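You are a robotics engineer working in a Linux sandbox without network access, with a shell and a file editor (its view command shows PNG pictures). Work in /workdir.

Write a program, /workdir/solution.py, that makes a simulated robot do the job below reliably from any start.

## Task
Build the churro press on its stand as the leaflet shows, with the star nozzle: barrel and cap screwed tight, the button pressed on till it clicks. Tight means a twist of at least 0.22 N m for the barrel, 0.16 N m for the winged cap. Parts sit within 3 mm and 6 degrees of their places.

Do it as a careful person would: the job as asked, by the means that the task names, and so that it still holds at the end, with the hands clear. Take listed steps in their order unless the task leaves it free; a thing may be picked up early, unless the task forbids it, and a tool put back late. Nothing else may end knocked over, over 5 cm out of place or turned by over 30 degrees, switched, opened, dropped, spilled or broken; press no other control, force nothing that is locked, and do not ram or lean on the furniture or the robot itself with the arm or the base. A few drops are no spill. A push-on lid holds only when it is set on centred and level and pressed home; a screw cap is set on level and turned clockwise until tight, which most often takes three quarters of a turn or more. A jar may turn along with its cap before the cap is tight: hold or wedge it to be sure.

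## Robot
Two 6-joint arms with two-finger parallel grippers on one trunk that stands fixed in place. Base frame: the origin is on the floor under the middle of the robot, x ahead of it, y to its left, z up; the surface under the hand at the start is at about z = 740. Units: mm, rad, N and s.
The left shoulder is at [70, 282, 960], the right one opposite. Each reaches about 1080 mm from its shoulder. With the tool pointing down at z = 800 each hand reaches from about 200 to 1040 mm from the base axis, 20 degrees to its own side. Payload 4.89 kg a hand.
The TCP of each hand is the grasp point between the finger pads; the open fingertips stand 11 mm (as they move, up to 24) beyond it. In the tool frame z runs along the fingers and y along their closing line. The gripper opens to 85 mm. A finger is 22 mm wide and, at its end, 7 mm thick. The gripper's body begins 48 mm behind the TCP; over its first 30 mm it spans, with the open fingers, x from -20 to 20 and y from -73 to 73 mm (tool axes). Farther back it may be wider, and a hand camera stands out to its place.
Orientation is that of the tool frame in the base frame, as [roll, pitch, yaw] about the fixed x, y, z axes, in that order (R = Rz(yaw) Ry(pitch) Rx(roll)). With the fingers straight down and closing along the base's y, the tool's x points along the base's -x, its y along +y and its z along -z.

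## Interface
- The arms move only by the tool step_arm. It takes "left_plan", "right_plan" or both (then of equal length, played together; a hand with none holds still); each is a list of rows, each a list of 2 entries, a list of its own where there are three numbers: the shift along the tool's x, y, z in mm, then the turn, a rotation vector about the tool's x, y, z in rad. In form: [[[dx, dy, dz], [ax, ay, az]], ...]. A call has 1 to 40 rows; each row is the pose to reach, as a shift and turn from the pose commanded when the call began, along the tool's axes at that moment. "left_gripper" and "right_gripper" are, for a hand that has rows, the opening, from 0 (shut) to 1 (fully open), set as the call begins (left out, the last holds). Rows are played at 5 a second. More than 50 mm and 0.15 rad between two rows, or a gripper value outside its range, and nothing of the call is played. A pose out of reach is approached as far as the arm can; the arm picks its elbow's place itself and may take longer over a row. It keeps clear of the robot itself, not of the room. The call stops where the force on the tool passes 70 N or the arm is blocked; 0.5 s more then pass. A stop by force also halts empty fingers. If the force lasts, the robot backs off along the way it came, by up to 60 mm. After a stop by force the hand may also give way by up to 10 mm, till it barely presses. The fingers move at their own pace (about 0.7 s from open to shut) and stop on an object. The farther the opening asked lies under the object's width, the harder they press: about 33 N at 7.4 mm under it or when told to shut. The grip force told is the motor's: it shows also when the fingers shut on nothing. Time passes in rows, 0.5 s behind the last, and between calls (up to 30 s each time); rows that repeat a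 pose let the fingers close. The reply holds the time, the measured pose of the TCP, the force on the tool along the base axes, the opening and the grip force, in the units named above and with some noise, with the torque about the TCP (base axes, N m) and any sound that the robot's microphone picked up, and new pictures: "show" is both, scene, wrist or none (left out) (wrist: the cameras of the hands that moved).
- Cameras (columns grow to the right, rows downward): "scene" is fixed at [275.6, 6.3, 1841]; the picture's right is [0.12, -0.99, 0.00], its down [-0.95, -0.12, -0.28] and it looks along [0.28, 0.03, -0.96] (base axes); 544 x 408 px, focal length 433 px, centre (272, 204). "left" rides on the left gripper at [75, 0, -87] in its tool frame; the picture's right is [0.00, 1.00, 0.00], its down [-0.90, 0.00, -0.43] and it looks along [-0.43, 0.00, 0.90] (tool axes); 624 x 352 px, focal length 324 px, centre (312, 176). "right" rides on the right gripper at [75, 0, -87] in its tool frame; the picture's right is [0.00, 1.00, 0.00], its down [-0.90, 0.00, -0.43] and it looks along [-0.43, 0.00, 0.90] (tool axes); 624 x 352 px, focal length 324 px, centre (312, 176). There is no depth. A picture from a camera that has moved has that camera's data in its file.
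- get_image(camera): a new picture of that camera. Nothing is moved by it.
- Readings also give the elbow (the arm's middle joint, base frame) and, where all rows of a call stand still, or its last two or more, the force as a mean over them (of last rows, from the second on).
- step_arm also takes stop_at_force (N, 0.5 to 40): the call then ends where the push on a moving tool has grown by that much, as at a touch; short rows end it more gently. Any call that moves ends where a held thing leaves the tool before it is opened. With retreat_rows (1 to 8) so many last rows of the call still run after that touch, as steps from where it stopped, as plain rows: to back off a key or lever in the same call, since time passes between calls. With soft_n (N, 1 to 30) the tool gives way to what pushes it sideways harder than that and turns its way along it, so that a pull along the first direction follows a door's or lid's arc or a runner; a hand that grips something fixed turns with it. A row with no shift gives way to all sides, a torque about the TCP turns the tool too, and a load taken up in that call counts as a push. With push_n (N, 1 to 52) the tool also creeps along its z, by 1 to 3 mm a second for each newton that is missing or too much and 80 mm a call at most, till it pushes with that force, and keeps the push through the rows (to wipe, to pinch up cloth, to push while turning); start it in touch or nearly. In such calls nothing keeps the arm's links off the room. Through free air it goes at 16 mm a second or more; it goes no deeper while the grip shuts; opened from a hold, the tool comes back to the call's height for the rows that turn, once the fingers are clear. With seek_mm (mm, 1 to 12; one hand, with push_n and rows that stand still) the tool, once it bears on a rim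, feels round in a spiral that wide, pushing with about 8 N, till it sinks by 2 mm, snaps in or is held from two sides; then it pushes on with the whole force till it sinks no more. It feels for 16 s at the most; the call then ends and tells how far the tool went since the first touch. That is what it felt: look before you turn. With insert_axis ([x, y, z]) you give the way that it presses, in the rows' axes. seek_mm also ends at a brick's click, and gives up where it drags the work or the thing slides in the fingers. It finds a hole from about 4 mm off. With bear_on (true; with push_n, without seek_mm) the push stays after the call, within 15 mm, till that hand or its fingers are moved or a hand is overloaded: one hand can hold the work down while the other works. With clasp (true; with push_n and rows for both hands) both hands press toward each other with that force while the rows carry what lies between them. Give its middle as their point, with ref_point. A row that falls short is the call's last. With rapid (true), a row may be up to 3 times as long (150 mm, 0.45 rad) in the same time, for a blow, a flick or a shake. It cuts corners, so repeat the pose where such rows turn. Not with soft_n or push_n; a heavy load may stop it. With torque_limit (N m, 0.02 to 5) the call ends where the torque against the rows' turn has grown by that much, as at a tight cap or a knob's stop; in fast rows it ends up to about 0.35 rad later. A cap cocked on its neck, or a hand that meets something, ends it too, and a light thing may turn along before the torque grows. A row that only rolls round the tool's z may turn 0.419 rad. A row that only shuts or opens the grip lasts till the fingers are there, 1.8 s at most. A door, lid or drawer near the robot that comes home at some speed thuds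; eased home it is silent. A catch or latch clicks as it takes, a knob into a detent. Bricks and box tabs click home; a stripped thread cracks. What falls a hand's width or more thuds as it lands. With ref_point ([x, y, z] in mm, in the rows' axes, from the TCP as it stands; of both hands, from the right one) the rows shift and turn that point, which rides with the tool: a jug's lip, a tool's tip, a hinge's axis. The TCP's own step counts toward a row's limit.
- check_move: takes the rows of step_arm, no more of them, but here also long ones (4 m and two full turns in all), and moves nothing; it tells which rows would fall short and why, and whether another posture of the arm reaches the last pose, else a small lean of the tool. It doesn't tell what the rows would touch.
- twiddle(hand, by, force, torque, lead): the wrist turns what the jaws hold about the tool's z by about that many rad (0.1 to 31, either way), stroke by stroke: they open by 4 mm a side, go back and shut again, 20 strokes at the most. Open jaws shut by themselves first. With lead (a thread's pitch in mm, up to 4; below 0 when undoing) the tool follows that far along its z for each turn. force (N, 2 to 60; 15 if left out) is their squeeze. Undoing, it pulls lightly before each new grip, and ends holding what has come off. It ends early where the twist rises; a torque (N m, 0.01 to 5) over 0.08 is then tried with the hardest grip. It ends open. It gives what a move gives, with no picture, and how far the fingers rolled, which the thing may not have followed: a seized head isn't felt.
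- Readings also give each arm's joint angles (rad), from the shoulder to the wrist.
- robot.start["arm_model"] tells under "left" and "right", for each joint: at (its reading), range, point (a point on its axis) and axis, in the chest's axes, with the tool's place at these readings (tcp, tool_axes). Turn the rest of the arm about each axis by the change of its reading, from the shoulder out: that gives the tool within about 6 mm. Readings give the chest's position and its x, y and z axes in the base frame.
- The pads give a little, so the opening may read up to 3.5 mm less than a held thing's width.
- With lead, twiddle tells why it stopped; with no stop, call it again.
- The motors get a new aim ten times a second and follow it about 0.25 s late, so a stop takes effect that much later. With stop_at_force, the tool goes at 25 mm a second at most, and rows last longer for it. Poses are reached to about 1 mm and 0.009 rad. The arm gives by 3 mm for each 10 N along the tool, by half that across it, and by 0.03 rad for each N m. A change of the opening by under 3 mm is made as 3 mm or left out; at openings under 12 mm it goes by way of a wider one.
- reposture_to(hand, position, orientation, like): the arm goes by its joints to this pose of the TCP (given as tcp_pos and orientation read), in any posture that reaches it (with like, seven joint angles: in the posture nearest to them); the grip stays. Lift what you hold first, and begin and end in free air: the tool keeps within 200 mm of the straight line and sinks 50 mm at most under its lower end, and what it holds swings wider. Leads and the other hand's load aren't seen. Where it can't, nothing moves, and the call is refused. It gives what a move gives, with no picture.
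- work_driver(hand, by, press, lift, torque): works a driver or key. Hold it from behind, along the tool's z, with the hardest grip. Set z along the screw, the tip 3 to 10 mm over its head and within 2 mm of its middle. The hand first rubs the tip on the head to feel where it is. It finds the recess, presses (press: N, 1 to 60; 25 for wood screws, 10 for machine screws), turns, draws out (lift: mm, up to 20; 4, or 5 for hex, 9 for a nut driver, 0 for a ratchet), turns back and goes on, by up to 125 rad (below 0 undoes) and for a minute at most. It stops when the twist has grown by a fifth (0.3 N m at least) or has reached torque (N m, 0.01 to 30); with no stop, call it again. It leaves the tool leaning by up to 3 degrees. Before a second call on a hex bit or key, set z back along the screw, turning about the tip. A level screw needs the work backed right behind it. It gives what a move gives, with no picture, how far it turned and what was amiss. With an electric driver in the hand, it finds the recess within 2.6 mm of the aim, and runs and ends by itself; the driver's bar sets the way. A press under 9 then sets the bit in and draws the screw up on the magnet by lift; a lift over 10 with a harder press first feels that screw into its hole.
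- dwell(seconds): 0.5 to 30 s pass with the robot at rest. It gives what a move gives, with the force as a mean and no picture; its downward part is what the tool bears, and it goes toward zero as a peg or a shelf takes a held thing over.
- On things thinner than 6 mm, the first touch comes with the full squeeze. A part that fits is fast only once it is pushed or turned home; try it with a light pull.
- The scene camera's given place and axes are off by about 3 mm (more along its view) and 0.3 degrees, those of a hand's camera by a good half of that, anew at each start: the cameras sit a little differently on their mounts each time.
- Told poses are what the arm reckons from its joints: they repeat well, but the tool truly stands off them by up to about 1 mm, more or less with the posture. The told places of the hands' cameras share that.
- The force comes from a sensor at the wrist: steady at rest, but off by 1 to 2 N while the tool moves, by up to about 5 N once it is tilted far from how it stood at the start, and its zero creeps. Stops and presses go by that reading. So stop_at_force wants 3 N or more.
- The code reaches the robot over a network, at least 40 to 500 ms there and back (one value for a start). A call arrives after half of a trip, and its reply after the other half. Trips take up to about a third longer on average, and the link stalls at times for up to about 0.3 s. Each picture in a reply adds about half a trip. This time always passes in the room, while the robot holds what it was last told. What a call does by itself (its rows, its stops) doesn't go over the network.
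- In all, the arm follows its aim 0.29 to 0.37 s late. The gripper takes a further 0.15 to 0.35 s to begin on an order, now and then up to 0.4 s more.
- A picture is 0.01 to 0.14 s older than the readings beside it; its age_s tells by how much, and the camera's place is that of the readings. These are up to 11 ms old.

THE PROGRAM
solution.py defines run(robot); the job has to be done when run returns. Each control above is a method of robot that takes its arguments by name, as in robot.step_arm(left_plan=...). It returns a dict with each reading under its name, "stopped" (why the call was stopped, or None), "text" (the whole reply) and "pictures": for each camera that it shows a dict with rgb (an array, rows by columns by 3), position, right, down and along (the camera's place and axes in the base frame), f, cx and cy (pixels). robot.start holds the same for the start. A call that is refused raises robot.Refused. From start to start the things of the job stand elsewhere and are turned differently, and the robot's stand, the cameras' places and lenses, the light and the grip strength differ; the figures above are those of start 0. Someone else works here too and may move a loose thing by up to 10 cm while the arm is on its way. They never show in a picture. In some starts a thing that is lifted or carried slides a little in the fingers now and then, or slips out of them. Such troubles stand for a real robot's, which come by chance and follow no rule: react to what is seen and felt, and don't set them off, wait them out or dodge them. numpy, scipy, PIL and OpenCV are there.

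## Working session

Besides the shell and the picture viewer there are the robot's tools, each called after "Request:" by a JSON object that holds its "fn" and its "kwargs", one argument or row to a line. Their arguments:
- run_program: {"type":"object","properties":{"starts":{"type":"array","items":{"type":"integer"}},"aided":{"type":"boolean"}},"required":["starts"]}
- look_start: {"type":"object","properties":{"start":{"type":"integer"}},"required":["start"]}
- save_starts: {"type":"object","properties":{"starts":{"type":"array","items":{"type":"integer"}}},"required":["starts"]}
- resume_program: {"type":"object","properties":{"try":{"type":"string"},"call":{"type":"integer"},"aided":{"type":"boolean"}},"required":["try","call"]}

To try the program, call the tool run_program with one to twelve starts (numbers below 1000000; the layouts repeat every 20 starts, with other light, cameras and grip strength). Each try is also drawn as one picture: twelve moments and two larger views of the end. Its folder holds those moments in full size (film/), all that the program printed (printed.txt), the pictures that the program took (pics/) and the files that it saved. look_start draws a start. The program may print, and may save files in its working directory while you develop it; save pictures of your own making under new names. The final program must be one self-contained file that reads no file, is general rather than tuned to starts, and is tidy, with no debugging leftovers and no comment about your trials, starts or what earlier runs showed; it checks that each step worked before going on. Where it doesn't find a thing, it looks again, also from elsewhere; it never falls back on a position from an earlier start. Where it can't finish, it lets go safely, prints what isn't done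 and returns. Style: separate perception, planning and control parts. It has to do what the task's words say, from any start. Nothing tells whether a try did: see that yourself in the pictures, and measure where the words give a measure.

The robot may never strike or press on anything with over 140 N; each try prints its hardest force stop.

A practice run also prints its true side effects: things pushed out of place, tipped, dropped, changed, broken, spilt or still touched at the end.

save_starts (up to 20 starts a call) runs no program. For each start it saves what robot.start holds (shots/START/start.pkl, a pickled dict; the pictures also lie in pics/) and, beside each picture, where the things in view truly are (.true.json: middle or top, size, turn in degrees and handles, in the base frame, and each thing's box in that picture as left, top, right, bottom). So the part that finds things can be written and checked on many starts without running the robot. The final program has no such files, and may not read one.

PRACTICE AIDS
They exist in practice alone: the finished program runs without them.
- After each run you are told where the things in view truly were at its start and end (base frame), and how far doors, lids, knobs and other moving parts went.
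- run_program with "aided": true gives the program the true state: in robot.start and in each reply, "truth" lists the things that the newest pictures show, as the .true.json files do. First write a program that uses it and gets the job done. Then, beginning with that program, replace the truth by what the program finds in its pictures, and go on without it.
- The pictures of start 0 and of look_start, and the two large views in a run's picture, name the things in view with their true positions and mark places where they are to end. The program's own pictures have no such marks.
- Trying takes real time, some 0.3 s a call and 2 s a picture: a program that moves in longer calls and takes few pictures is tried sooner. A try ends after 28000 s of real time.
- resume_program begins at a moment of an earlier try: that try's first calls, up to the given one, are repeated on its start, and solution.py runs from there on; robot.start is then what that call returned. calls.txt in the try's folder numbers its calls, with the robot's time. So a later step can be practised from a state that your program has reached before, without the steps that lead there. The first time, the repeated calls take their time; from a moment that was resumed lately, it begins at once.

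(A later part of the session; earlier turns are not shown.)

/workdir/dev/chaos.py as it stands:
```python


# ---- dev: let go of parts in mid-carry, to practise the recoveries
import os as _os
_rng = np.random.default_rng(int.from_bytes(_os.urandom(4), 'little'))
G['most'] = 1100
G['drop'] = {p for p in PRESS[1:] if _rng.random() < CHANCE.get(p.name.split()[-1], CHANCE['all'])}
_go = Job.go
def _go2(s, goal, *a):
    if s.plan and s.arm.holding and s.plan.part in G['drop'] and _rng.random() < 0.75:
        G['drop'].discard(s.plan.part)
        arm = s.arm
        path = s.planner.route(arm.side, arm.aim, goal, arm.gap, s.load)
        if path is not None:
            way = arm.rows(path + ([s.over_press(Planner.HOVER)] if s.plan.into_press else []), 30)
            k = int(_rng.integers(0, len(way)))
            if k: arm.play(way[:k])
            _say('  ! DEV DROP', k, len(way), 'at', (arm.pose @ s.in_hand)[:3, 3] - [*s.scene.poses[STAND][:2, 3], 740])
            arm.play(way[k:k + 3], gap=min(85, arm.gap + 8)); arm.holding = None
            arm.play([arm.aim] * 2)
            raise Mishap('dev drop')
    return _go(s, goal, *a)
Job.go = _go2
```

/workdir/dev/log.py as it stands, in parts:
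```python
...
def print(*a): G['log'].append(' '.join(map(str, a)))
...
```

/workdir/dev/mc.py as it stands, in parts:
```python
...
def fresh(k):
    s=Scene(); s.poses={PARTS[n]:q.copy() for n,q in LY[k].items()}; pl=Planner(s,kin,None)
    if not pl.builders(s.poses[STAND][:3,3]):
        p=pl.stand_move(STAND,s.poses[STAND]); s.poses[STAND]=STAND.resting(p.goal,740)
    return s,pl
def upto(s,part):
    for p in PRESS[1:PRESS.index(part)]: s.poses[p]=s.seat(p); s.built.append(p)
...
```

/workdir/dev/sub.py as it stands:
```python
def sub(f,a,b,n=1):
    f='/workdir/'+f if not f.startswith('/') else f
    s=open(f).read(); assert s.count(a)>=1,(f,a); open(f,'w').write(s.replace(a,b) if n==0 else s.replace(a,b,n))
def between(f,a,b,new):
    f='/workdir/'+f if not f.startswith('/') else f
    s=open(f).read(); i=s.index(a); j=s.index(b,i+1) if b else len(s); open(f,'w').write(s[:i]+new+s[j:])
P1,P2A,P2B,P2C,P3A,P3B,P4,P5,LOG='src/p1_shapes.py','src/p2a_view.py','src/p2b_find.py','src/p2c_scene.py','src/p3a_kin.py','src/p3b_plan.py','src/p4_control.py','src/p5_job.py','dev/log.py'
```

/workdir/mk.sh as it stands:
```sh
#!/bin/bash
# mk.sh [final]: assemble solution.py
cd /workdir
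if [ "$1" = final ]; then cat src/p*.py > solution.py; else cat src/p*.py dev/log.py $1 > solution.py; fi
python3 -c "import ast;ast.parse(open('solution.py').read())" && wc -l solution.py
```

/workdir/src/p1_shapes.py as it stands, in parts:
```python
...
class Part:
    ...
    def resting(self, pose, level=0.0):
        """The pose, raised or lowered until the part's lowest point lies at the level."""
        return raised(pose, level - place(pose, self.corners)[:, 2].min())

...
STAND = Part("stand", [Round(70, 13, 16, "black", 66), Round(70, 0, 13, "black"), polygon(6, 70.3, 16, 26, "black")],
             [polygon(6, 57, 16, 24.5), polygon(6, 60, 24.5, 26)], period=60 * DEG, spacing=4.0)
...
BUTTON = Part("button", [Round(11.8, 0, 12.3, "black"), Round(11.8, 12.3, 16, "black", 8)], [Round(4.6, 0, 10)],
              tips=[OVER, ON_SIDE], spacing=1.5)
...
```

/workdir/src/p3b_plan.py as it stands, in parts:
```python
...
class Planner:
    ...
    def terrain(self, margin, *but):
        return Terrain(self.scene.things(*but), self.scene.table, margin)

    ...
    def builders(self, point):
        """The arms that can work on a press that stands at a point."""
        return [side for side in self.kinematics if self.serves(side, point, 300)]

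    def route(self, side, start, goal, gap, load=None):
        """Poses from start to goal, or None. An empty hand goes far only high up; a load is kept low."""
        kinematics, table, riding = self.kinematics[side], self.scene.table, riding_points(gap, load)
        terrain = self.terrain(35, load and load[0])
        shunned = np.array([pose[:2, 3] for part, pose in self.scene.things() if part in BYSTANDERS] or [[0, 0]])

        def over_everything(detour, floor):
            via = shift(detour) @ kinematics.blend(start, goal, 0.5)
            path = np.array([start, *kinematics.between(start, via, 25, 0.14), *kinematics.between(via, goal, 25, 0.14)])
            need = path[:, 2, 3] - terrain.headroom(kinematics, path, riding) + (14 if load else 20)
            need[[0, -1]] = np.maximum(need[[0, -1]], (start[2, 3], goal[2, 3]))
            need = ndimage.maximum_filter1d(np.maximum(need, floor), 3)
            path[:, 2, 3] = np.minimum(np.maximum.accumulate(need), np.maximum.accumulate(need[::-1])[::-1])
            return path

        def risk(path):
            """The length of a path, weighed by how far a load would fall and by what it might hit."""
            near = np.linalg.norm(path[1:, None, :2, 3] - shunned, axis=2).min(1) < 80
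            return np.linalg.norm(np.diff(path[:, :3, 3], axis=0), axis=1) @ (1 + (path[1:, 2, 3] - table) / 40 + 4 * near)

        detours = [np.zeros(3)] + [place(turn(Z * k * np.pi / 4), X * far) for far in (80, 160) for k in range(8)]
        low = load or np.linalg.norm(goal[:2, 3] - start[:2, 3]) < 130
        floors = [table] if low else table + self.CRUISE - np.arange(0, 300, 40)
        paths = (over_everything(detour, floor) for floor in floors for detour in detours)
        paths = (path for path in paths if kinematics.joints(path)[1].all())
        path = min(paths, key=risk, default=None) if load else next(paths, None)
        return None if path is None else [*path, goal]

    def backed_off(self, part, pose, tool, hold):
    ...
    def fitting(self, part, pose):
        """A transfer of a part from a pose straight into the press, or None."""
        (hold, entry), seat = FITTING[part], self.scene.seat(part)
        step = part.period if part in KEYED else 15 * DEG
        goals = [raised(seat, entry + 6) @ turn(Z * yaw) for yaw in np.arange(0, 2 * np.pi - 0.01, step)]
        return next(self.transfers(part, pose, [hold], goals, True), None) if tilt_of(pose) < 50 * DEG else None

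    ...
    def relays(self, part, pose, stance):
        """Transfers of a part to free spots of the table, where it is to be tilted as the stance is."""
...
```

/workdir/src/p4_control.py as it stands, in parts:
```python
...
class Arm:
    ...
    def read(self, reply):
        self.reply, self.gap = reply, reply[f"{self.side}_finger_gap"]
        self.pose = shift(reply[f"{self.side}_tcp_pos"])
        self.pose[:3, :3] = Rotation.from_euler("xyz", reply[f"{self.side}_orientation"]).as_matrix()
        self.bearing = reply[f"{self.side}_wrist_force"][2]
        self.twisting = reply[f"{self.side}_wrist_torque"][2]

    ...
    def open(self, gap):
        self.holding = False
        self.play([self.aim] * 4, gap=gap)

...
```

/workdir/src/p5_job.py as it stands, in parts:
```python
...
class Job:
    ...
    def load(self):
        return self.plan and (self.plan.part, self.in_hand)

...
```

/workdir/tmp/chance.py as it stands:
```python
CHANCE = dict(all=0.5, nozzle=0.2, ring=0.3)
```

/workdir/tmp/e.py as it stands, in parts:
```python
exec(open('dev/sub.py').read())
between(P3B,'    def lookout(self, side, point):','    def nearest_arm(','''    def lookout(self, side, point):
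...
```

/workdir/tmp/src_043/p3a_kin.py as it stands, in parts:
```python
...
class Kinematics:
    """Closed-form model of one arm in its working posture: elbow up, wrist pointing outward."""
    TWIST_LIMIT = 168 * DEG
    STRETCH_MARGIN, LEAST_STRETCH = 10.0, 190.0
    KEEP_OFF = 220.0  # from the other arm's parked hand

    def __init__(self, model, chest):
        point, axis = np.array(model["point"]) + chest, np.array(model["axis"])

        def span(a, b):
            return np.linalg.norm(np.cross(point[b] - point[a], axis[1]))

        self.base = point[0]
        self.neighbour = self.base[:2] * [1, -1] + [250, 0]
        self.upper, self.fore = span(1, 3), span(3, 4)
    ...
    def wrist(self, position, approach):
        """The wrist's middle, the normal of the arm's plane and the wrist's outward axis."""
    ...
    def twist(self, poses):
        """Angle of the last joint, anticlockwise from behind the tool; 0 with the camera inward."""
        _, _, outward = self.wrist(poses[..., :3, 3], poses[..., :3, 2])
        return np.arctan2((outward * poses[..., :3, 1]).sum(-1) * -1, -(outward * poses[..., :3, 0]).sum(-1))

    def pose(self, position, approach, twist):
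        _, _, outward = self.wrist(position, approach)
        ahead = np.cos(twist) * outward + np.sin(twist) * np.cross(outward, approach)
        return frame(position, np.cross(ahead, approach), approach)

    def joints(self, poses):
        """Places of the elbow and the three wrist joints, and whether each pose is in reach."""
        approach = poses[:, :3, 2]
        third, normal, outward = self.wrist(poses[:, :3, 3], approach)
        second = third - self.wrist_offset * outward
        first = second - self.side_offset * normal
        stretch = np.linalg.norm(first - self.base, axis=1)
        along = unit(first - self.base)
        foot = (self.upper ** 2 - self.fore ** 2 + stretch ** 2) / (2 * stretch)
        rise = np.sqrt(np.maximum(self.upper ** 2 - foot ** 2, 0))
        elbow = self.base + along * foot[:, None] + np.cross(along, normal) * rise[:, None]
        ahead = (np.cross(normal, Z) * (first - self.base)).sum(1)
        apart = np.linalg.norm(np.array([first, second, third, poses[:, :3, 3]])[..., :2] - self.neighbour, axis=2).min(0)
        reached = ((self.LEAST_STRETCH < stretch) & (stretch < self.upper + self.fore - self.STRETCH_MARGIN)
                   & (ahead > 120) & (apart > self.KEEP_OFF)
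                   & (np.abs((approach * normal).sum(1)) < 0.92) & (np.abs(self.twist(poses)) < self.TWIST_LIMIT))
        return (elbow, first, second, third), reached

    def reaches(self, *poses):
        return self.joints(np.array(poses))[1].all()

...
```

View /workdir/tmp/a.png

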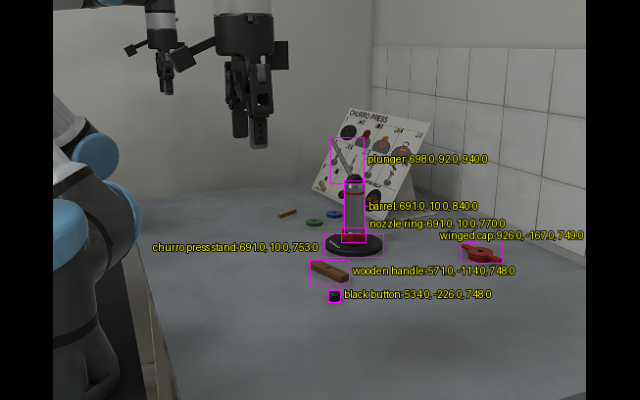

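```bash
cd /workdir && grep -n "p62 " -A22 runs/048_start84/log.txt | cut -c1-200 | head -24;  sed -n '/== winged/,/== wooden/p' runs/048_start90/log.txt | cut -c1-120 | tail -22
```

```text
166:[336 p62 t787]  find wooden handle True 0.42 err[-0.   0.4 -0.1] tilt0/0 1.0s
167:[336 p62 t787]  plan ('left', True, 'lean0/0', 'tilt0>0', array([815.7,  61.9, 948.1])) 0.0s
168-[338 p63 t794]  find wooden handle True 0.46 err[-0.1  0.4 -0. ] tilt0/0 1.7s
169-[342 p63 t805]  shut 24.2 29.9
170-[344 p64 t808]  hand 0.43 d [-0.1 -0.   0. ] [-0.   0.  -0.1] err[ 0.  -0.1 -0.4] tilt0/0
171-[346 p65 t814]  hand 0.39 d [ 0.1 -0.   0. ] [0.  0.  0.1] err[-0.7 -0.4  0.2] tilt0/0
172-[346 p65 t814]  base True 0.42 err[ 0.7  0.1 -0.1] tilt0/0 | e ring 0.38 [0.4 0.9] | barrel 0.00 [-0.6 -0.4] | lunger 0.05 [ 1.  -0.5] | ed cap 0.41 [-0.8  0.2]
173-[348 p66 t818]  hand 0.41 d [0.1 0.  0. ] [-0.  0. -0.] err[-0.1  0.2  0.2] tilt0/0
174-[350 p66 t821]  touch True h25.9 [-0.2  0.5  1.6]
175-[351 p66 t839]   !   e first touch: [2.4, 0.3, 0.1]
176-[352 p66 t840]  push (8,) {'seek': 3} 2.8 h26.1
177-[353 p66 t842]  touch True h26.0 [0.4 0.6 1. ]
178-wooden handle: it doesn't go in
179-[355 p67 t845]  hand 0.40 d [-0.  0.  0.] [0. 0. 0.] err[-1.1  0.5 -0.5] tilt0/0
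180-[355 p67 t845]  base True 0.41 err[ 0.2  0.1 -0.3] tilt0/0 | e ring 0.38 [0.4 0.6] | barrel 0.00 [-0.7 -0.3] | lunger 0.20 [ 0.  -0.7] | ed cap 0.38 [-0.5  0.1]
181-[357 p68 t849]  hand 0.40 d [-0.1  0.   0. ] [-0.   0.  -0.1] err[ 0.1  0.2 -0.2] tilt0/0
182-[359 p68 t855]  touch True h0.3 [0.2 0.5 1.8]
183-[364 p69 t863]  seated wooden handle True 0.46 [0.7 0.4 0.1] err[ 0.  -0.3 -0.3] tilt1/0
184-[364 p69 t863] == button
185-[364 p69 t863]  plan ('left', True, 'lean0/0', 'tilt0>0', array([814.2,  61.4, 966.2])) 0.1s
186-[366 p70 t870]  find button True 0.53 err[ 0.6 -0.  -0. ] tilt0/0 0.7s
187-[366 p70 t870]  plan ('left', True, 'lean0/0', 'tilt0>0', array([814.2,  61.4, 966.2])) 0.1s
188-[368 p71 t877]  find button True 0.51 err[-0.1 -0.3  0.3] tilt0/0 0.7s
189-[372 p71 t888]  shut 24.2 29.9
[310 p51 t648]  screw 0.01/0.01 M 0.27 h0.6 [-0.4  0.   3.3] 
[311 p51 t649]  screw 0.02/0.01 M 0.28 h0.6 [-0.5  0.3  3.1] 
[312 p51 t650]  screw 0.01/0.01 M 0.28 h0.6 [-0.3  0.4  3. ] 
[313 p51 t651]  screw 0.02/0.01 M 0.29 h0.6 [-0.5  0.3  3.2] 
[314 p51 t652]  screw 0.01/0.01 M 0.28 h0.5 [-0.6  0.4  3. ] 
[315 p51 t652]  screw 0.02/0.01 M 0.35 h0.5 [-0.2  0.1  3. ] 
[316 p51 t653]  screw 0.01/0.01 M 0.35 h0.4 [-0.2  0.1  2.5] 
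[317 p51 t654]  screw 0.02/0.01 M 0.31 h0.3 [-0.4  0.1  3. ] 
[318 p51 t655]  screw 0.01/0.01 M 0.32 h0.3 [-0.4  0.   3.6] 
[319 p51 t656]  screw 0.02/0.01 M 0.3 h0.2 [-0.6  0.1  3.6] 
[320 p51 t657]  screw 0.02/0.01 M 0.28 h0.1 [ 0.  -0.3  3.6] 
[321 p51 t658]  screw 0.01/0.01 M 0.26 h0.1 [0.  0.3 3.5] 
[322 p51 t659]  screw 0.02/0.01 M 0.19 h-0.1 [-0.2  0.5  3.2] 
[323 p51 t660]  screw 0.01/0.01 M 0.17 h-0.1 [0.  0.1 3.4] 
[324 p51 t661]  screw 0.01/0.01 M 0.17 h-0.2 [-0.1  0.4  3.5] 
[325 p51 t662]  screw 0.01/0.01 M 0.16 h-0.2 [ 0.3 -0.1  3.3] 
[326 p51 t662]  screw 0.02/0.01 M 0.19 h-0.2 [-0.1  0.   3.3] 
[327 p51 t663]  screw 0.01/0.01 M 0.38 h-0.2 [-0.2  0.1  3.3] 
[328 p51 t664]  screw 0.01/0.01 M 0.44 h-0.3 [ 0.1 -0.7  3.3] 
[329 p51 t665]  screw 0.01/0.01 M 0.47 h-0.3 [ 0.4 -0.7  3.2] 
[334 p52 t673]  seated winged cap True 0.44 [0.2 0.3 0. ] err[ 0.3 -0.1 -0.3] tilt0/0
[334 p52 t673] == wooden handle
```

```bash
cd /workdir && python3 - <<'E'
exec(open('dev/sub.py').read())
sub(P3A,'''    STRETCH_MARGIN, LEAST_STRETCH = 10.0, 190.0
    KEEP_OFF = 220.0  # from the other arm's parked hand
''','''    STRETCH_MARGIN, LEAST_STRETCH = 10.0, 190.0
    KEEP_OFF = 220.0  # from the other arm's parked hand
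    SIDEWAYS = 600.0  # beyond this there may be a wall, so a joint goes only where an upright hand needs it
''')
sub(P3A,'''    def joints(self, poses):
        """Places of the elbow and the three wrist joints, and whether each pose is in reach."""''','''    def joints(self, poses, leeway=0.0):
        """Places of the elbow and the three wrist joints, and whether each pose is in reach, give or take so many mm."""''')
between(P3A,'''        ahead = (np.cross(normal, Z)''','''    def reaches(''','''        tcp, wrist = poses[:, :3, 3], np.array([first, second, third])
        spare = [stretch - self.LEAST_STRETCH, self.upper + self.fore - self.STRETCH_MARGIN - stretch,
                 (np.cross(normal, Z) * (first - self.base)).sum(1) - 120,
                 np.linalg.norm(np.array([*wrist, tcp])[..., :2] - self.neighbour, axis=2).min(0) - self.KEEP_OFF,
                 np.maximum(self.SIDEWAYS, np.abs(tcp[:, 1]) + abs(self.side_offset) + 2) - np.abs(wrist[..., 1]).max(0),
                 400 * (0.92 - np.abs((approach * normal).sum(1))), 100 * (self.TWIST_LIMIT - np.abs(self.twist(poses)))]
        return (elbow, *wrist), np.min(spare, 0) > -leeway

''')
sub(P3B,'''    def route(self, side, start, goal, gap, load=None):''','''    def route(self, side, start, goal, gap, load=None, margins=(35, 15, 4)):''')
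sub(P3B,"terrain = self.terrain(35, load and load[0])","terrain = self.terrain(margins[0], load and load[0])")
sub(P3B,'''        paths = (path for path in paths if kinematics.joints(path)[1].all())
        path = min(paths, key=risk, default=None) if load else next(paths, None)
        return None if path is None else [*path, goal]
''','''        paths = (path for path in paths if kinematics.joints(path, 5)[1].all())
        path = min(paths, key=risk, default=None) if load else next(paths, None)
        if path is not None:
            return [*path, goal]
        return self.route(side, start, goal, gap, load, margins[1:]) if margins[1:] else None
''')
E
cat dev/mc.py | head -70
```

```text
# mc.py MODE N [parts]: offline Monte-Carlo of planning. MODE: plain | moved | fallen
exec(open('/workdir/dev/rv.py').read())
import os,collections
st=pickle.load(open('/workdir/shots/0/start.pkl','rb'))
kin={s:Kinematics(st['arm_model'][s],np.array(st['chest position'])) for s in ('left','right')}
if not os.path.exists('/workdir/tmp/layouts.pkl'):
    LY={}
    for d in sorted(glob.glob('/workdir/runs/0[23]*')):
        k=int(d.split('start')[-1])%20
        try: V=pickle.load(open(d+'/views.pkl','rb'))
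        except Exception: continue
        es=[e for e in (V or {}).values() if all(p.name in e['things'] for p in PRESS) and len(e['built'])==1]
        if es: LY[k]=es[0]['things']
    pickle.dump(LY,open('/workdir/tmp/layouts.pkl','wb'))
LY=pickle.load(open('/workdir/tmp/layouts.pkl','rb'))
def fresh(k):
    s=Scene(); s.poses={PARTS[n]:q.copy() for n,q in LY[k].items()}; pl=Planner(s,kin,None)
    if not pl.builders(s.poses[STAND][:3,3]):
        p=pl.stand_move(STAND,s.poses[STAND]); s.poses[STAND]=STAND.resting(p.goal,740)
    return s,pl
def upto(s,part):
    for p in PRESS[1:PRESS.index(part)]: s.poses[p]=s.seat(p); s.built.append(p)
def chain(s,pl,part):
    out=[];t=time.process_time()
    for _ in range(6):
        pose=s.poses[part]; p=pl.next_move(part,pose)
        if p is None: out.append('NONE'); break
        leans=[np.degrees(np.arccos(np.clip(-(q@p.grasp)[2,2],-1,1))) for q in (pose,p.goal)]
        tool=pose@p.grasp; load=(part,inverse(p.grasp))
        r=pl.route(p.side,raised(tool,14),raised(p.goal,s.top()+22-p.goal[2,3] if p.into_press else 10)@p.grasp,p.hold.width,load)
        r2=pl.route(p.side,pl.lookout(p.side,place(pose,part.middle)),pl.backed_off(part,pose,tool,p.hold),p.hold.opening)
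        out.append(p.side[0]+('F' if p.into_press else '%.0f(%.0f/%.0f)'%(np.degrees(tilt_of(p.goal)),*leans))+('' if r else 'NOROUTE')+('' if r2 else 'NOWAYIN'))
        if p.into_press: break
        s.poses[part]=part.resting(p.goal if tilt_of(p.goal)>1.4 else upright(p.goal[:3,3],yaw_of(p.goal)),740)
    else: out.append('LOOP')
    return out,time.process_time()-t
def scatter(s,part,rng,rest,centre,far):
    for _ in range(200):
        a=rng.uniform(0,7); r=far*rng.uniform(0.2,1)
        pose=turn(Z*rng.uniform(0,7))@rest@turn(Z*(0 if part.period else rng.uniform(0,7))); pose=shift(centre+r*np.array([np.cos(a),np.sin(a),0])-place(pose,part.middle))@pose
        pose=part.resting(pose,740); pts=place(pose,np.vstack([part.corners,part.skin]))
        if pts[:,0].min()>330 and min(o.distance(place(inverse(q),pts)).min() for o,q in s.things(part))>GAP and min(part.distance(place(inverse(pose),place(q,o.corners))).min() for o,q in s.things(part))>GAP: return pose
    return s.poses[part]
GAP=float(os.environ.get('GAP',3))
if __name__=='__main__' and len(sys.argv)>1:
    mode,N=sys.argv[1],int(sys.argv[2]); names=sys.argv[3:]
    parts=[p for p in PRESS[1:] if not names or p.name.split()[-1] in names]
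    for part in parts:
      for ri,rest in enumerate(part.rests if mode=='fallen' else [None]):
        C=collections.Counter();T=[];bad=[]
        for n in range(N):
            k=n%20; rng=np.random.default_rng(n); s,pl=fresh(k); upto(s,part); mid=place(s.poses[part],part.middle)
            if mode=='moved': q=s.poses[part].copy(); q[:3,3]=0; s.poses[part]=scatter(s,part,rng,q,mid,100)
            if mode=='fallen': u=rng.uniform(); s.poses[part]=scatter(s,part,rng,rest,mid*u+(1-u)*s.poses[STAND][:3,3],100)
            c,t=chain(s,pl,part); T.append(t); key=' '.join(c)
            if 'NO' in key or 'LOOP' in key: bad.append(f'{n}:{key}')
            else: C[' '.join(x[1:] for x in c)]+=1
        print(part.name,'' if rest is None else round(np.degrees(tilt_of(rest))),f't{np.mean(T):.1f}/{max(T):.0f}',C.most_common(4),'BAD',len(bad),bad[:5],flush=True)
```

```bash
cd /workdir && sed -i 's/p=pl.next_move(part,pose)/p=pl.move_for(part,pose)/' dev/mc.py && (timeout 560 python3 dev/mc.py moved 40 > tmp/mc1.txt & timeout 560 python3 dev/mc.py plain 20 > tmp/mc2.txt; wait); cut -c1-220 tmp/mc2.txt tmp/mc1.txt
```

```text
nozzle ring  t0.3/0 [('F', 20)] BAD 0 []
star nozzle  t0.6/6 [('F', 19), ('0(0/0) F', 1)] BAD 0 []
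seal  t0.4/1 [('F', 19), ('0(0/0) F', 1)] BAD 0 []
barrel  t1.8/5 [('0(45/45) F', 16), ('0(47/45) F', 3), ('90(0/0) 0(30/60) F', 1)] BAD 0 []
plunger  t0.9/6 [('F', 19), ('0(15/15) F', 1)] BAD 0 []
winged cap  t0.5/2 [('F', 16), ('0(15/15) F', 2), ('0(0/0) F', 2)] BAD 0 []
wooden handle  t0.4/2 [('F', 19), ('0(0/0) F', 1)] BAD 0 []
button  t0.9/10 [('F', 18), ('90(45/45) 0(45/45) F', 1), ('0(0/0) F', 1)] BAD 0 []
nozzle ring  t0.4/2 [('F', 39), ('0(15/15) F', 1)] BAD 0 []
star nozzle  t0.5/5 [('F', 38), ('0(0/0) F', 2)] BAD 0 []
seal  t0.4/1 [('F', 39), ('0(0/0) F', 1)] BAD 0 []
barrel  t2.0/6 [('0(45/45) F', 29), ('0(30/60) F', 5), ('0(46/45) F', 2), ('90(3/3) 0(45/45) F', 1)] BAD 0 []
plunger  t0.6/3 [('F', 38), ('0(30/30) F', 2)] BAD 0 []
winged cap  t0.5/1 [('F', 31), ('0(15/15) F', 5), ('0(0/0) F', 4)] BAD 0 []
wooden handle  t0.3/1 [('F', 36), ('0(0/0) F', 4)] BAD 0 []
button  t0.6/6 [('F', 36), ('90(45/46) 0(31/60) F', 1), ('0(15/15) F', 1), ('90(45/45) 0(45/45) F', 1)] BAD 0 []
```

```bash
cd /workdir && cat > dev/t30.py <<'E'
__name__='x'
exec(open('/workdir/dev/mc.py').read())
for k in range(20):
    s,pl=fresh(k); upto(s,BUTTON); pose=s.poses[BUTTON]
    if pl.fitting(BUTTON,pose): continue
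    print(k,pose[:3,3],s.poses[STAND][:3,3],pl.builders(s.poses[STAND][:3,3]))
    for p in islice(pl.relays(BUTTON,pose,np.eye(4)),24):
        print(p.side[0],p.goal[:2,3].round(),bool(pl.fitting(BUTTON,BUTTON.resting(p.goal,740))),end='; ')
    print()
E
python3 dev/t30.py
```

```text
0 [651.38  60.14 756.35] [456.6   84.98 742.52] ['left', 'right']

13 [ 909.27 -150.2   740.23] [789.78 123.55 739.79] ['left']
r [709. -50.] True; r [709.  -0.] True; r [ 659. -100.] True; r [659. -50.] True; r [659.  -0.] True; r [ 609. -150.] True; r [ 609. -100.] True; r [609. -50.] True; r [659.  50.] True; r [609.  -0.] True; r [ 559. -150.] True; r [ 559. -100.] True; r [ 559. -200.] True; r [659. 100.] True; 
```

```bash
cd /workdir && ./mk.sh "tmp/chance.py dev/chaos.py" && (nohup python3 dev/mc.py fallen 14 > tmp/mc3.txt 2>&1 &) ; echo ok
```

```text
2009 solution.py
ok
```

Request:
{"fn": "run_program", "kwargs": {
  "starts": [96,97,98,99,100,101,102,103,104,105,106,107],
  "aided": true
}}

```text
start 96: the program ran to its end; ended at 1007 s after 386 calls; force stops 0; side effects: none; picture: runs/049_start96/film.png
truly, at the start (base frame, mm): churro press stand middle [638.0, 78.0, 753.0], turned -9.0 degrees; nozzle ring middle [658.0, 229.0, 754.0], turned 140.0 degrees; star nozzle middle [818.0, 111.0, 745.0], turned -148.0 degrees; white seal middle [721.0, 366.0, 754.0], turned -121.0 degrees; plunger middle [859.0, 12.0, 837.0], turned -115.0 degrees; wooden handle middle [574.0, -128.0, 748.0], turned -72.0 degrees; barrel middle [682.0, -288.0, 764.0], turned 53.0 degrees; winged cap middle [953.0, -174.0, 749.0], turned 68.0 degrees; black button middle [869.0, -313.0, 748.0], turned 131.0 degrees; seal rest middle [721.0, 366.0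, 746.0], turned -121.0 degrees; round nozzle middle [770.0, 210.0, 745.0], turned -90.0 degrees; square nozzle middle [850.0, 255.0, 745.0], turned -90.0 degrees
truly, at the end (base frame, mm): churro press stand middle [638.0, 78.0, 753.0], turned -9.0 degrees; nozzle ring middle [638.0, 78.0, 770.0], turned 109.0 degrees; plunger middle [639.0, 79.0, 872.0], turned -57.0 degrees; wooden handle middle [639.0, 78.0, 951.0], turned -10.0 degrees; barrel middle [638.0, 78.0, 840.0], turned 53.0 degrees; winged cap middle [638.0, 78.0, 902.0], turned -9.0 degrees; black button middle [639.0, 79.0, 967.0], turned 168.0 degrees
plunger: dev drop
winged cap: dev drop
[386 p72 t1007] END built 9 cpu 95

start 97: the program ran to its end; ended at 786 s after 368 calls; force stops 0; side effects: none; picture: runs/049_start97/film.png
truly, at the start (base frame, mm): churro press stand middle [669.0, -57.0, 753.0], turned -16.0 degrees; nozzle ring middle [427.0, 135.0, 754.0], turned 49.0 degrees; star nozzle middle [578.0, 141.0, 745.0], turned 102.0 degrees; white seal middle [589.0, 218.0, 754.0], turned -120.0 degrees; plunger middle [371.0, -207.0, 837.0], turned -144.0 degrees; wooden handle middle [629.0, -408.0, 748.0], turned -169.0 degrees; barrel middle [654.0, -277.0, 764.0], turned -125.0 degrees; winged cap middle [513.0, -143.0, 749.0], turned -119.0 degrees; black button middle [839.0, -219.0, 748.0], turned -109.0 degrees; seal rest middle [589.0, 218.0, 746.0], turned -120.0 degrees; round nozzle middle [670.0, 210.0, 745.0], turned -90.0 degrees; square nozzle middle [750.0, 255.0, 745.0], turned -90.0 degrees
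truly, at the end (base frame, mm): churro press stand middle [667.0, -57.0, 753.0], turned -16.0 degrees; nozzle ring middle [667.0, -57.0, 770.0], turned 42.0 degrees; star nozzle middle [667.0, -56.0, 765.0], turned 86.0 degrees; white seal middle [667.0, -56.0, 772.0], turned -143.0 degrees; wooden handle middle [667.0, -56.0, 951.0], turned 164.0 degrees; barrel middle [667.0, -57.0, 840.0], turned -90.0 degrees; winged cap middle [667.0, -57.0, 902.0], turned 165.0 degrees; black button middle [667.0, -56.0, 967.0], turned -91.0 degrees
nozzle ring: dev drop
plunger: dev drop
[368 p68 t786] END built 9 cpu 77

start 98: the program ran to its end; ended at 870 s after 383 calls; force stops 0; side effects: none; picture: runs/049_start98/film.png
truly, at the start (base frame, mm): churro press stand middle [598.0, -16.0, 753.0], turned -65.0 degrees; nozzle ring middle [647.0, 184.0, 754.0], turned -17.0 degrees; star nozzle middle [764.0, 332.0, 745.0], turned 75.0 degrees; white seal middle [645.0, 293.0, 754.0], turned -98.0 degrees; plunger middle [568.0, -203.0, 837.0], turned -55.0 degrees; wooden handle middle [883.0, -71.0, 748.0], turned 148.0 degrees; barrel middle [654.0, -343.0, 764.0], turned -25.0 degrees; winged cap middle [797.0, 59.0, 749.0], turned 45.0 degrees; black button middle [649.0, -154.0, 748.0], turned 97.0 degrees; round nozzle middle [720.0, 210.0, 745.0], turned -90.0 degrees; seal rest middle [645.0, 293.0, 746.0], turned -98.0 degrees; square nozzle middle [800.0, 255.0, 745.0], turned -90.0 degrees; leaflet middle [957.0, 367.0, 873.0], turned -86.0 degrees
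truly, at the end (base frame, mm): churro press stand middle [598.0, -16.0, 753.0], turned -66.0 degrees; nozzle ring middle [598.0, -16.0, 770.0], turned -7.0 degrees; plunger middle [598.0, -16.0, 872.0], turned -44.0 degrees; wooden handle middle [598.0, -16.0, 951.0], turned 114.0 degrees; barrel middle [598.0, -16.0, 840.0], turned 7.0 degrees; winged cap middle [598.0, -16.0, 902.0], turned -66.0 degrees; black button middle [598.0, -16.0, 967.0], turned 94.0 degrees
star nozzle: dev drop
barrel: dev drop
winged cap: dev drop
[383 p73 t870] END built 9 cpu 85

start 99: the program ran to its end; ended at 993 s after 421 calls; force stops 0; side effects: none; picture: runs/049_start99/film.png
truly, at the start (base frame, mm): churro press stand middle [673.0, 108.0, 753.0], turned 75.0 degrees; nozzle ring middle [609.0, 272.0, 754.0], turned -121.0 degrees; star nozzle middle [790.0, 402.0, 745.0], turned -84.0 degrees; white seal middle [608.0, 364.0, 754.0], turned -115.0 degrees; plunger middle [911.0, 48.0, 837.0], turned -117.0 degrees; wooden handle middle [897.0, -208.0, 748.0], turned 109.0 degrees; barrel middle [695.0, -73.0, 764.0], turned -55.0 degrees; winged cap middle [462.0, 8.0, 749.0], turned 54.0 degrees; black button middle [758.0, -243.0, 748.0], turned 46.0 degrees; round nozzle middle [720.0, 260.0, 745.0], turned -90.0 degrees; square nozzle middle [800.0, 305.0, 745.0], turned -90.0 degrees; seal rest middle [608.0, 364.0, 746.0], turned -115.0 degrees; leaflet middle [1000.0, 357.0, 873.0], turned -102.0 degrees
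truly, at the end (base frame, mm): churro press stand middle [673.0, 108.0, 753.0], turned 75.0 degrees; nozzle ring middle [673.0, 108.0, 770.0], turned -167.0 degrees; plunger middle [673.0, 108.0, 872.0], turned -124.0 degrees; wooden handle middle [674.0, 109.0, 951.0], turned 73.0 degrees; barrel middle [673.0, 108.0, 840.0], turned -33.0 degrees; winged cap middle [673.0, 108.0, 902.0], turned 76.0 degrees; black button middle [673.0, 108.0, 967.0], turned 71.0 degrees
seal: it slipped out of the fingers
barrel: dev drop
winged cap: dev drop
[421 p68 t992] END built 9 cpu 78

start 100: the program ran to its end; ended at 1030 s after 416 calls; force stops 0; side effects: none; picture: runs/049_start100/film.png
truly, at the start (base frame, mm): churro press stand middle [457.0, 86.0, 753.0], turned -74.0 degrees; nozzle ring middle [614.0, 151.0, 754.0], turned 43.0 degrees; star nozzle middle [799.0, 263.0, 745.0], turned -174.0 degrees; white seal middle [594.0, 417.0, 754.0], turned -84.0 degrees; plunger middle [781.0, -221.0, 837.0], turned -64.0 degrees; wooden handle middle [694.0, 170.0, 748.0], turned 80.0 degrees; barrel middle [814.0, -46.0, 764.0], turned -142.0 degrees; winged cap middle [607.0, -255.0, 749.0], turned -64.0 degrees; black button middle [653.0, 61.0, 748.0], turned 1.0 degrees; round nozzle middle [670.0, 310.0, 745.0], turned -90.0 degrees; square nozzle middle [750.0, 355.0, 745.0], turned -90.0 degrees; seal rest middle [594.0, 417.0, 746.0], turned -84.0 degrees; leaflet middle [953.0, 301.0, 873.0], turned -87.0 degrees
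truly, at the end (base frame, mm): churro press stand middle [457.0, 86.0, 753.0], turned -74.0 degrees; nozzle ring middle [457.0, 86.0, 770.0], turned 45.0 degrees; plunger middle [457.0, 86.0, 872.0], turned -21.0 degrees; wooden handle middle [458.0, 86.0, 951.0], turned 106.0 degrees; barrel middle [457.0, 86.0, 840.0], turned -118.0 degrees; winged cap middle [457.0, 86.0, 902.0], turned -73.0 degrees; black button middle [457.0, 86.0, 967.0], turned -6.0 degrees; seal rest middle [595.0, 418.0, 746.0], turned -83.0 degrees
plunger: dev drop
plunger: it doesn't go in
winged cap: dev drop
button: dev drop
[416 p78 t1030] END built 9 cpu 96

start 101: the program ran to its end; ended at 989 s after 404 calls; force stops 0; side effects: none; picture: runs/049_start101/film.png
truly, at the start (base frame, mm): churro press stand middle [507.0, 128.0, 753.0], turned 154.0 degrees; nozzle ring middle [693.0, -64.0, 754.0], turned 78.0 degrees; star nozzle middle [669.0, 109.0, 745.0], turned -66.0 degrees; white seal middle [602.0, 294.0, 754.0], turned -55.0 degrees; plunger middle [463.0, -238.0, 837.0], turned 65.0 degrees; wooden handle middle [533.0, -401.0, 748.0], turned -175.0 degrees; barrel middle [585.0, -213.0, 764.0], turned -64.0 degrees; winged cap middle [446.0, -43.0, 749.0], turned 101.0 degrees; black button middle [607.0, -7.0, 748.0], turned -83.0 degrees; seal rest middle [602.0, 294.0, 746.0], turned -55.0 degrees; round nozzle middle [670.0, 210.0, 745.0], turned -90.0 degrees; square nozzle middle [750.0, 255.0, 745.0], turned -90.0 degrees
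truly, at the end (base frame, mm): churro press stand middle [507.0, 128.0, 753.0], turned 154.0 degrees; nozzle ring middle [507.0, 128.0, 770.0], turned 92.0 degrees; plunger middle [508.0, 128.0, 872.0], turned 99.0 degrees; wooden handle middle [507.0, 128.0, 951.0], turned -26.0 degrees; barrel middle [507.0, 128.0, 840.0], turned -15.0 degrees; winged cap middle [507.0, 128.0, 902.0], turned 154.0 degrees; black button middle [508.0, 128.0, 967.0], turned -67.0 degrees
star nozzle: dev drop
barrel: dev drop
winged cap: dev drop
wooden handle: dev drop
[404 p76 t989] END built 9 cpu 100

start 102: the program ran to its end; ended at 937 s after 416 calls; force stops 0; side effects: none; picture: runs/049_start102/film.png
truly, at the start (base frame, mm): churro press stand middle [491.0, 169.0, 753.0], turned -101.0 degrees; nozzle ring middle [727.0, 77.0, 754.0], turned 65.0 degrees; star nozzle middle [662.0, 215.0, 745.0], turned -18.0 degrees; white seal middle [588.0, 453.0, 754.0], turned -119.0 degrees; plunger middle [752.0, -66.0, 837.0], turned 3.0 degrees; wooden handle middle [584.0, -237.0, 748.0], turned -32.0 degrees; barrel middle [450.0, -74.0, 764.0], turned 121.0 degrees; winged cap middle [647.0, -50.0, 749.0], turned -49.0 degrees; black button middle [475.0, -222.0, 748.0], turned 176.0 degrees; round nozzle middle [670.0, 310.0, 745.0], turned -90.0 degrees; seal rest middle [588.0, 453.0, 746.0], turned -119.0 degrees; square nozzle middle [750.0, 355.0, 745.0], turned -90.0 degrees
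truly, at the end (base frame, mm): churro press stand middle [491.0, 169.0, 753.0], turned -101.0 degrees; nozzle ring middle [491.0, 169.0, 770.0], turned 77.0 degrees; plunger middle [491.0, 169.0, 872.0], turned 17.0 degrees; wooden handle middle [491.0, 170.0, 951.0], turned 79.0 degrees; barrel middle [491.0, 169.0, 840.0], turned 69.0 degrees; winged cap middle [491.0, 169.0, 902.0], turned 80.0 degrees; black button middle [491.0, 169.0, 967.0], turned -150.0 degrees; seal rest middle [588.0, 453.0, 746.0], turned -119.0 degrees
he tool; the co
seal: the fingers closed to 0 mm instead of 9
seal: the arm didn't get where it was sent: stopped in row 1 (left hand): the held thing left the tool; the co
barrel: dev drop
plunger: dev drop
button: dev drop
[416 p81 t937] END built 9 cpu 132

start 103: the program ran to its end; ended at 887 s after 369 calls; force stops 0; side effects: none; picture: runs/049_start103/film.png
truly, at the start (base frame, mm): churro press stand middle [700.0, 70.0, 753.0], turned -90.0 degrees; nozzle ring middle [804.0, 205.0, 754.0], turned -152.0 degrees; star nozzle middle [506.0, 114.0, 745.0], turned -64.0 degrees; white seal middle [518.0, 349.0, 754.0], turned -130.0 degrees; plunger middle [637.0, -199.0, 837.0], turned 65.0 degrees; wooden handle middle [854.0, -16.0, 748.0], turned 86.0 degrees; barrel middle [556.0, -45.0, 764.0], turned 67.0 degrees; winged cap middle [674.0, -91.0, 749.0], turned 87.0 degrees; black button middle [592.0, -340.0, 748.0], turned 134.0 degrees; round nozzle middle [720.0, 260.0, 745.0], turned -90.0 degrees; seal rest middle [518.0, 349.0, 746.0], turned -130.0 degrees; square nozzle middle [800.0, 305.0, 745.0], turned -90.0 degrees
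truly, at the end (base frame, mm): churro press stand middle [700.0, 70.0, 753.0], turned -90.0 degrees; nozzle ring middle [700.0, 70.0, 770.0], turned -152.0 degrees; star nozzle middle [700.0, 70.0, 765.0], turned -64.0 degrees; white seal middle [699.0, 71.0, 772.0], turned 133.0 degrees; wooden handle middle [700.0, 71.0, 951.0], turned 91.0 degrees; barrel middle [700.0, 70.0, 840.0], turned 31.0 degrees; winged cap middle [700.0, 70.0, 902.0], turned 92.0 degrees; black button middle [700.0, 71.0, 967.0], turned 166.0 degrees; seal rest middle [521.0, 344.0, 746.0], turned -131.0 degrees
seal: dev drop
seal: the fingers closed to 0 mm instead of 13
seal: it doesn't lie in the fingers as it should
[369 p66 t887] END built 9 cpu 75

start 104: the program ran to its end; ended at 984 s after 419 calls; force stops 0; side effects: none; picture: runs/049_start104/film.png
truly, at the start (base frame, mm): churro press stand middle [834.0, 42.0, 753.0], turned -22.0 degrees; nozzle ring middle [543.0, 258.0, 754.0], turned -80.0 degrees; star nozzle middle [650.0, 232.0, 745.0], turned -80.0 degrees; white seal middle [680.0, 423.0, 754.0], turned -122.0 degrees; plunger middle [648.0, 129.0, 837.0], turned -106.0 degrees; wooden handle middle [726.0, -193.0, 748.0], turned -103.0 degrees; barrel middle [569.0, -195.0, 764.0], turned 105.0 degrees; winged cap middle [547.0, 25.0, 749.0], turned -21.0 degrees; black button middle [490.0, 164.0, 748.0], turned 112.0 degrees; seal rest middle [680.0, 423.0, 746.0], turned -122.0 degrees; round nozzle middle [670.0, 310.0, 745.0], turned -90.0 degrees; square nozzle middle [750.0, 355.0, 745.0], turned -90.0 degrees; leaflet middle [930.0, 418.0, 873.0], turned -82.0 degrees
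truly, at the end (base frame, mm): churro press stand middle [767.0, 98.0, 753.0], turned -20.0 degrees; nozzle ring middle [767.0, 98.0, 770.0], turned -82.0 degrees; wooden handle middle [767.0, 98.0, 951.0], turned -21.0 degrees; barrel middle [767.0, 98.0, 840.0], turned 70.0 degrees; winged cap middle [767.0, 98.0, 902.0], turned -19.0 degrees; black button middle [767.0, 98.0, 967.0], turned 114.0 degrees
stand: the fingers closed to 0 mm instead of 70
seal: dev drop
winged cap: dev drop
[419 p78 t984] END built 9 cpu 83

start 105: the program ran to its end; ended at 837 s after 398 calls; force stops 0; side effects: none; picture: runs/049_start105/film.png
truly, at the start (base frame, mm): churro press stand middle [650.0, 18.0, 753.0], turned -89.0 degrees; nozzle ring middle [581.0, 162.0, 754.0], turned 77.0 degrees; star nozzle middle [416.0, 122.0, 745.0], turned 123.0 degrees; white seal middle [617.0, 265.0, 754.0], turned -76.0 degrees; plunger middle [601.0, -144.0, 837.0], turned 142.0 degrees; wooden handle middle [436.0, -187.0, 748.0], turned -7.0 degrees; barrel middle [497.0, -79.0, 764.0], turned 124.0 degrees; winged cap middle [807.0, -73.0, 749.0], turned 47.0 degrees; black button middle [543.0, -250.0, 748.0], turned 47.0 degrees; seal rest middle [617.0, 265.0, 746.0], turned -76.0 degrees; round nozzle middle [720.0, 210.0, 745.0], turned -90.0 degrees; square nozzle middle [800.0, 255.0, 745.0], turned -90.0 degrees
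truly, at the end (base frame, mm): churro press stand middle [650.0, 18.0, 753.0], turned -89.0 degrees; nozzle ring middle [650.0, 18.0, 770.0], turned 89.0 degrees; star nozzle middle [650.0, 19.0, 765.0], turned 102.0 degrees; white seal middle [649.0, 20.0, 772.0], turned -115.0 degrees; plunger middle [650.0, 18.0, 872.0], turned 152.0 degrees; wooden handle middle [650.0, 18.0, 951.0], turned 91.0 degrees; barrel middle [650.0, 18.0, 840.0], turned 60.0 degrees; winged cap middle [650.0, 18.0, 902.0], turned 93.0 degrees; black button middle [650.0, 18.0, 967.0], turned 70.0 degrees
star nozzle: the fingers closed to 0 mm instead of 46
star nozzle: dev drop
seal: dev drop
wooden handle: dev drop
[398 p74 t838] END built 9 cpu 79

start 106: the program ran to its end; ended at 656 s after 265 calls; force stops 0; side effects: none; picture: runs/049_start106/film.png
truly, at the start (base frame, mm): churro press stand middle [725.0, 102.0, 753.0], turned -99.0 degrees; nozzle ring middle [590.0, 258.0, 754.0], turned -143.0 degrees; star nozzle middle [523.0, 379.0, 745.0], turned -95.0 degrees; white seal middle [627.0, 392.0, 754.0], turned -122.0 degrees; plunger middle [641.0, -25.0, 837.0], turned 132.0 degrees; wooden handle middle [878.0, -70.0, 748.0], turned 2.0 degrees; barrel middle [758.0, -267.0, 764.0], turned -22.0 degrees; winged cap middle [897.0, 48.0, 749.0], turned 9.0 degrees; black button middle [577.0, -6.0, 748.0], turned 115.0 degrees; round nozzle middle [720.0, 310.0, 745.0], turned -90.0 degrees; seal rest middle [627.0, 392.0, 746.0], turned -122.0 degrees; square nozzle middle [800.0, 355.0, 745.0], turned -90.0 degrees
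truly, at the end (base frame, mm): churro press stand middle [724.0, 102.0, 753.0], turned -99.0 degrees; nozzle ring middle [724.0, 102.0, 770.0], turned -161.0 degrees; star nozzle middle [724.0, 103.0, 765.0], turned -132.0 degrees; white seal middle [724.0, 104.0, 772.0], turned -147.0 degrees; plunger middle [715.0, 88.0, 1002.0], turned 143.0 degrees; wooden handle middle [878.0, -70.0, 748.0], turned 2.0 degrees; barrel middle [724.0, 102.0, 840.0], turned -21.0 degrees; winged cap middle [897.0, 48.0, 749.0], turned 9.0 degrees; black button middle [577.0, -6.0, 748.0], turned 115.0 degrees
nozzle ring: dev drop
barrel: dev drop
plunger: dev drop
Stopped, because the plunger is nowhere to be seen. Not done: plunger, winged cap, wooden handle, button
[265 p64 t656] END built 5 cpu 107

start 107: the program ran to its end; ended at 902 s after 443 calls; force stops 0; side effects: none; picture: runs/049_start107/film.png
truly, at the start (base frame, mm): churro press stand middle [698.0, 120.0, 753.0], turned 176.0 degrees; nozzle ring middle [368.0, 263.0, 754.0], turned 96.0 degrees; star nozzle middle [575.0, 238.0, 745.0], turned -73.0 degrees; white seal middle [546.0, 368.0, 754.0], turned -121.0 degrees; plunger middle [567.0, -26.0, 837.0], turned 73.0 degrees; wooden handle middle [516.0, 84.0, 748.0], turned -49.0 degrees; barrel middle [416.0, -242.0, 764.0], turned -153.0 degrees; winged cap middle [736.0, -99.0, 749.0], turned 139.0 degrees; black button middle [484.0, -71.0, 748.0], turned 101.0 degrees; seal rest middle [546.0, 368.0, 746.0], turned -121.0 degrees; round nozzle middle [670.0, 310.0, 745.0], turned -90.0 degrees; square nozzle middle [750.0, 355.0, 745.0], turned -90.0 degrees
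truly, at the end (base frame, mm): churro press stand middle [698.0, 120.0, 753.0], turned 176.0 degrees; nozzle ring middle [698.0, 120.0, 770.0], turned 54.0 degrees; plunger middle [698.0, 120.0, 872.0], turned 86.0 degrees; wooden handle middle [698.0, 120.0, 951.0], turned -2.0 degrees; barrel middle [698.0, 120.0, 840.0], turned 138.0 degrees; winged cap middle [698.0, 120.0, 902.0], turned 177.0 degrees; black button middle [698.0, 120.0, 967.0], turned 130.0 degrees; seal rest middle [545.0, 369.0, 746.0], turned -121.0 degrees
winged cap: dev drop
wooden handle: dev drop
button: dev drop
[443 p76 t902] END built 9 cpu 82
```

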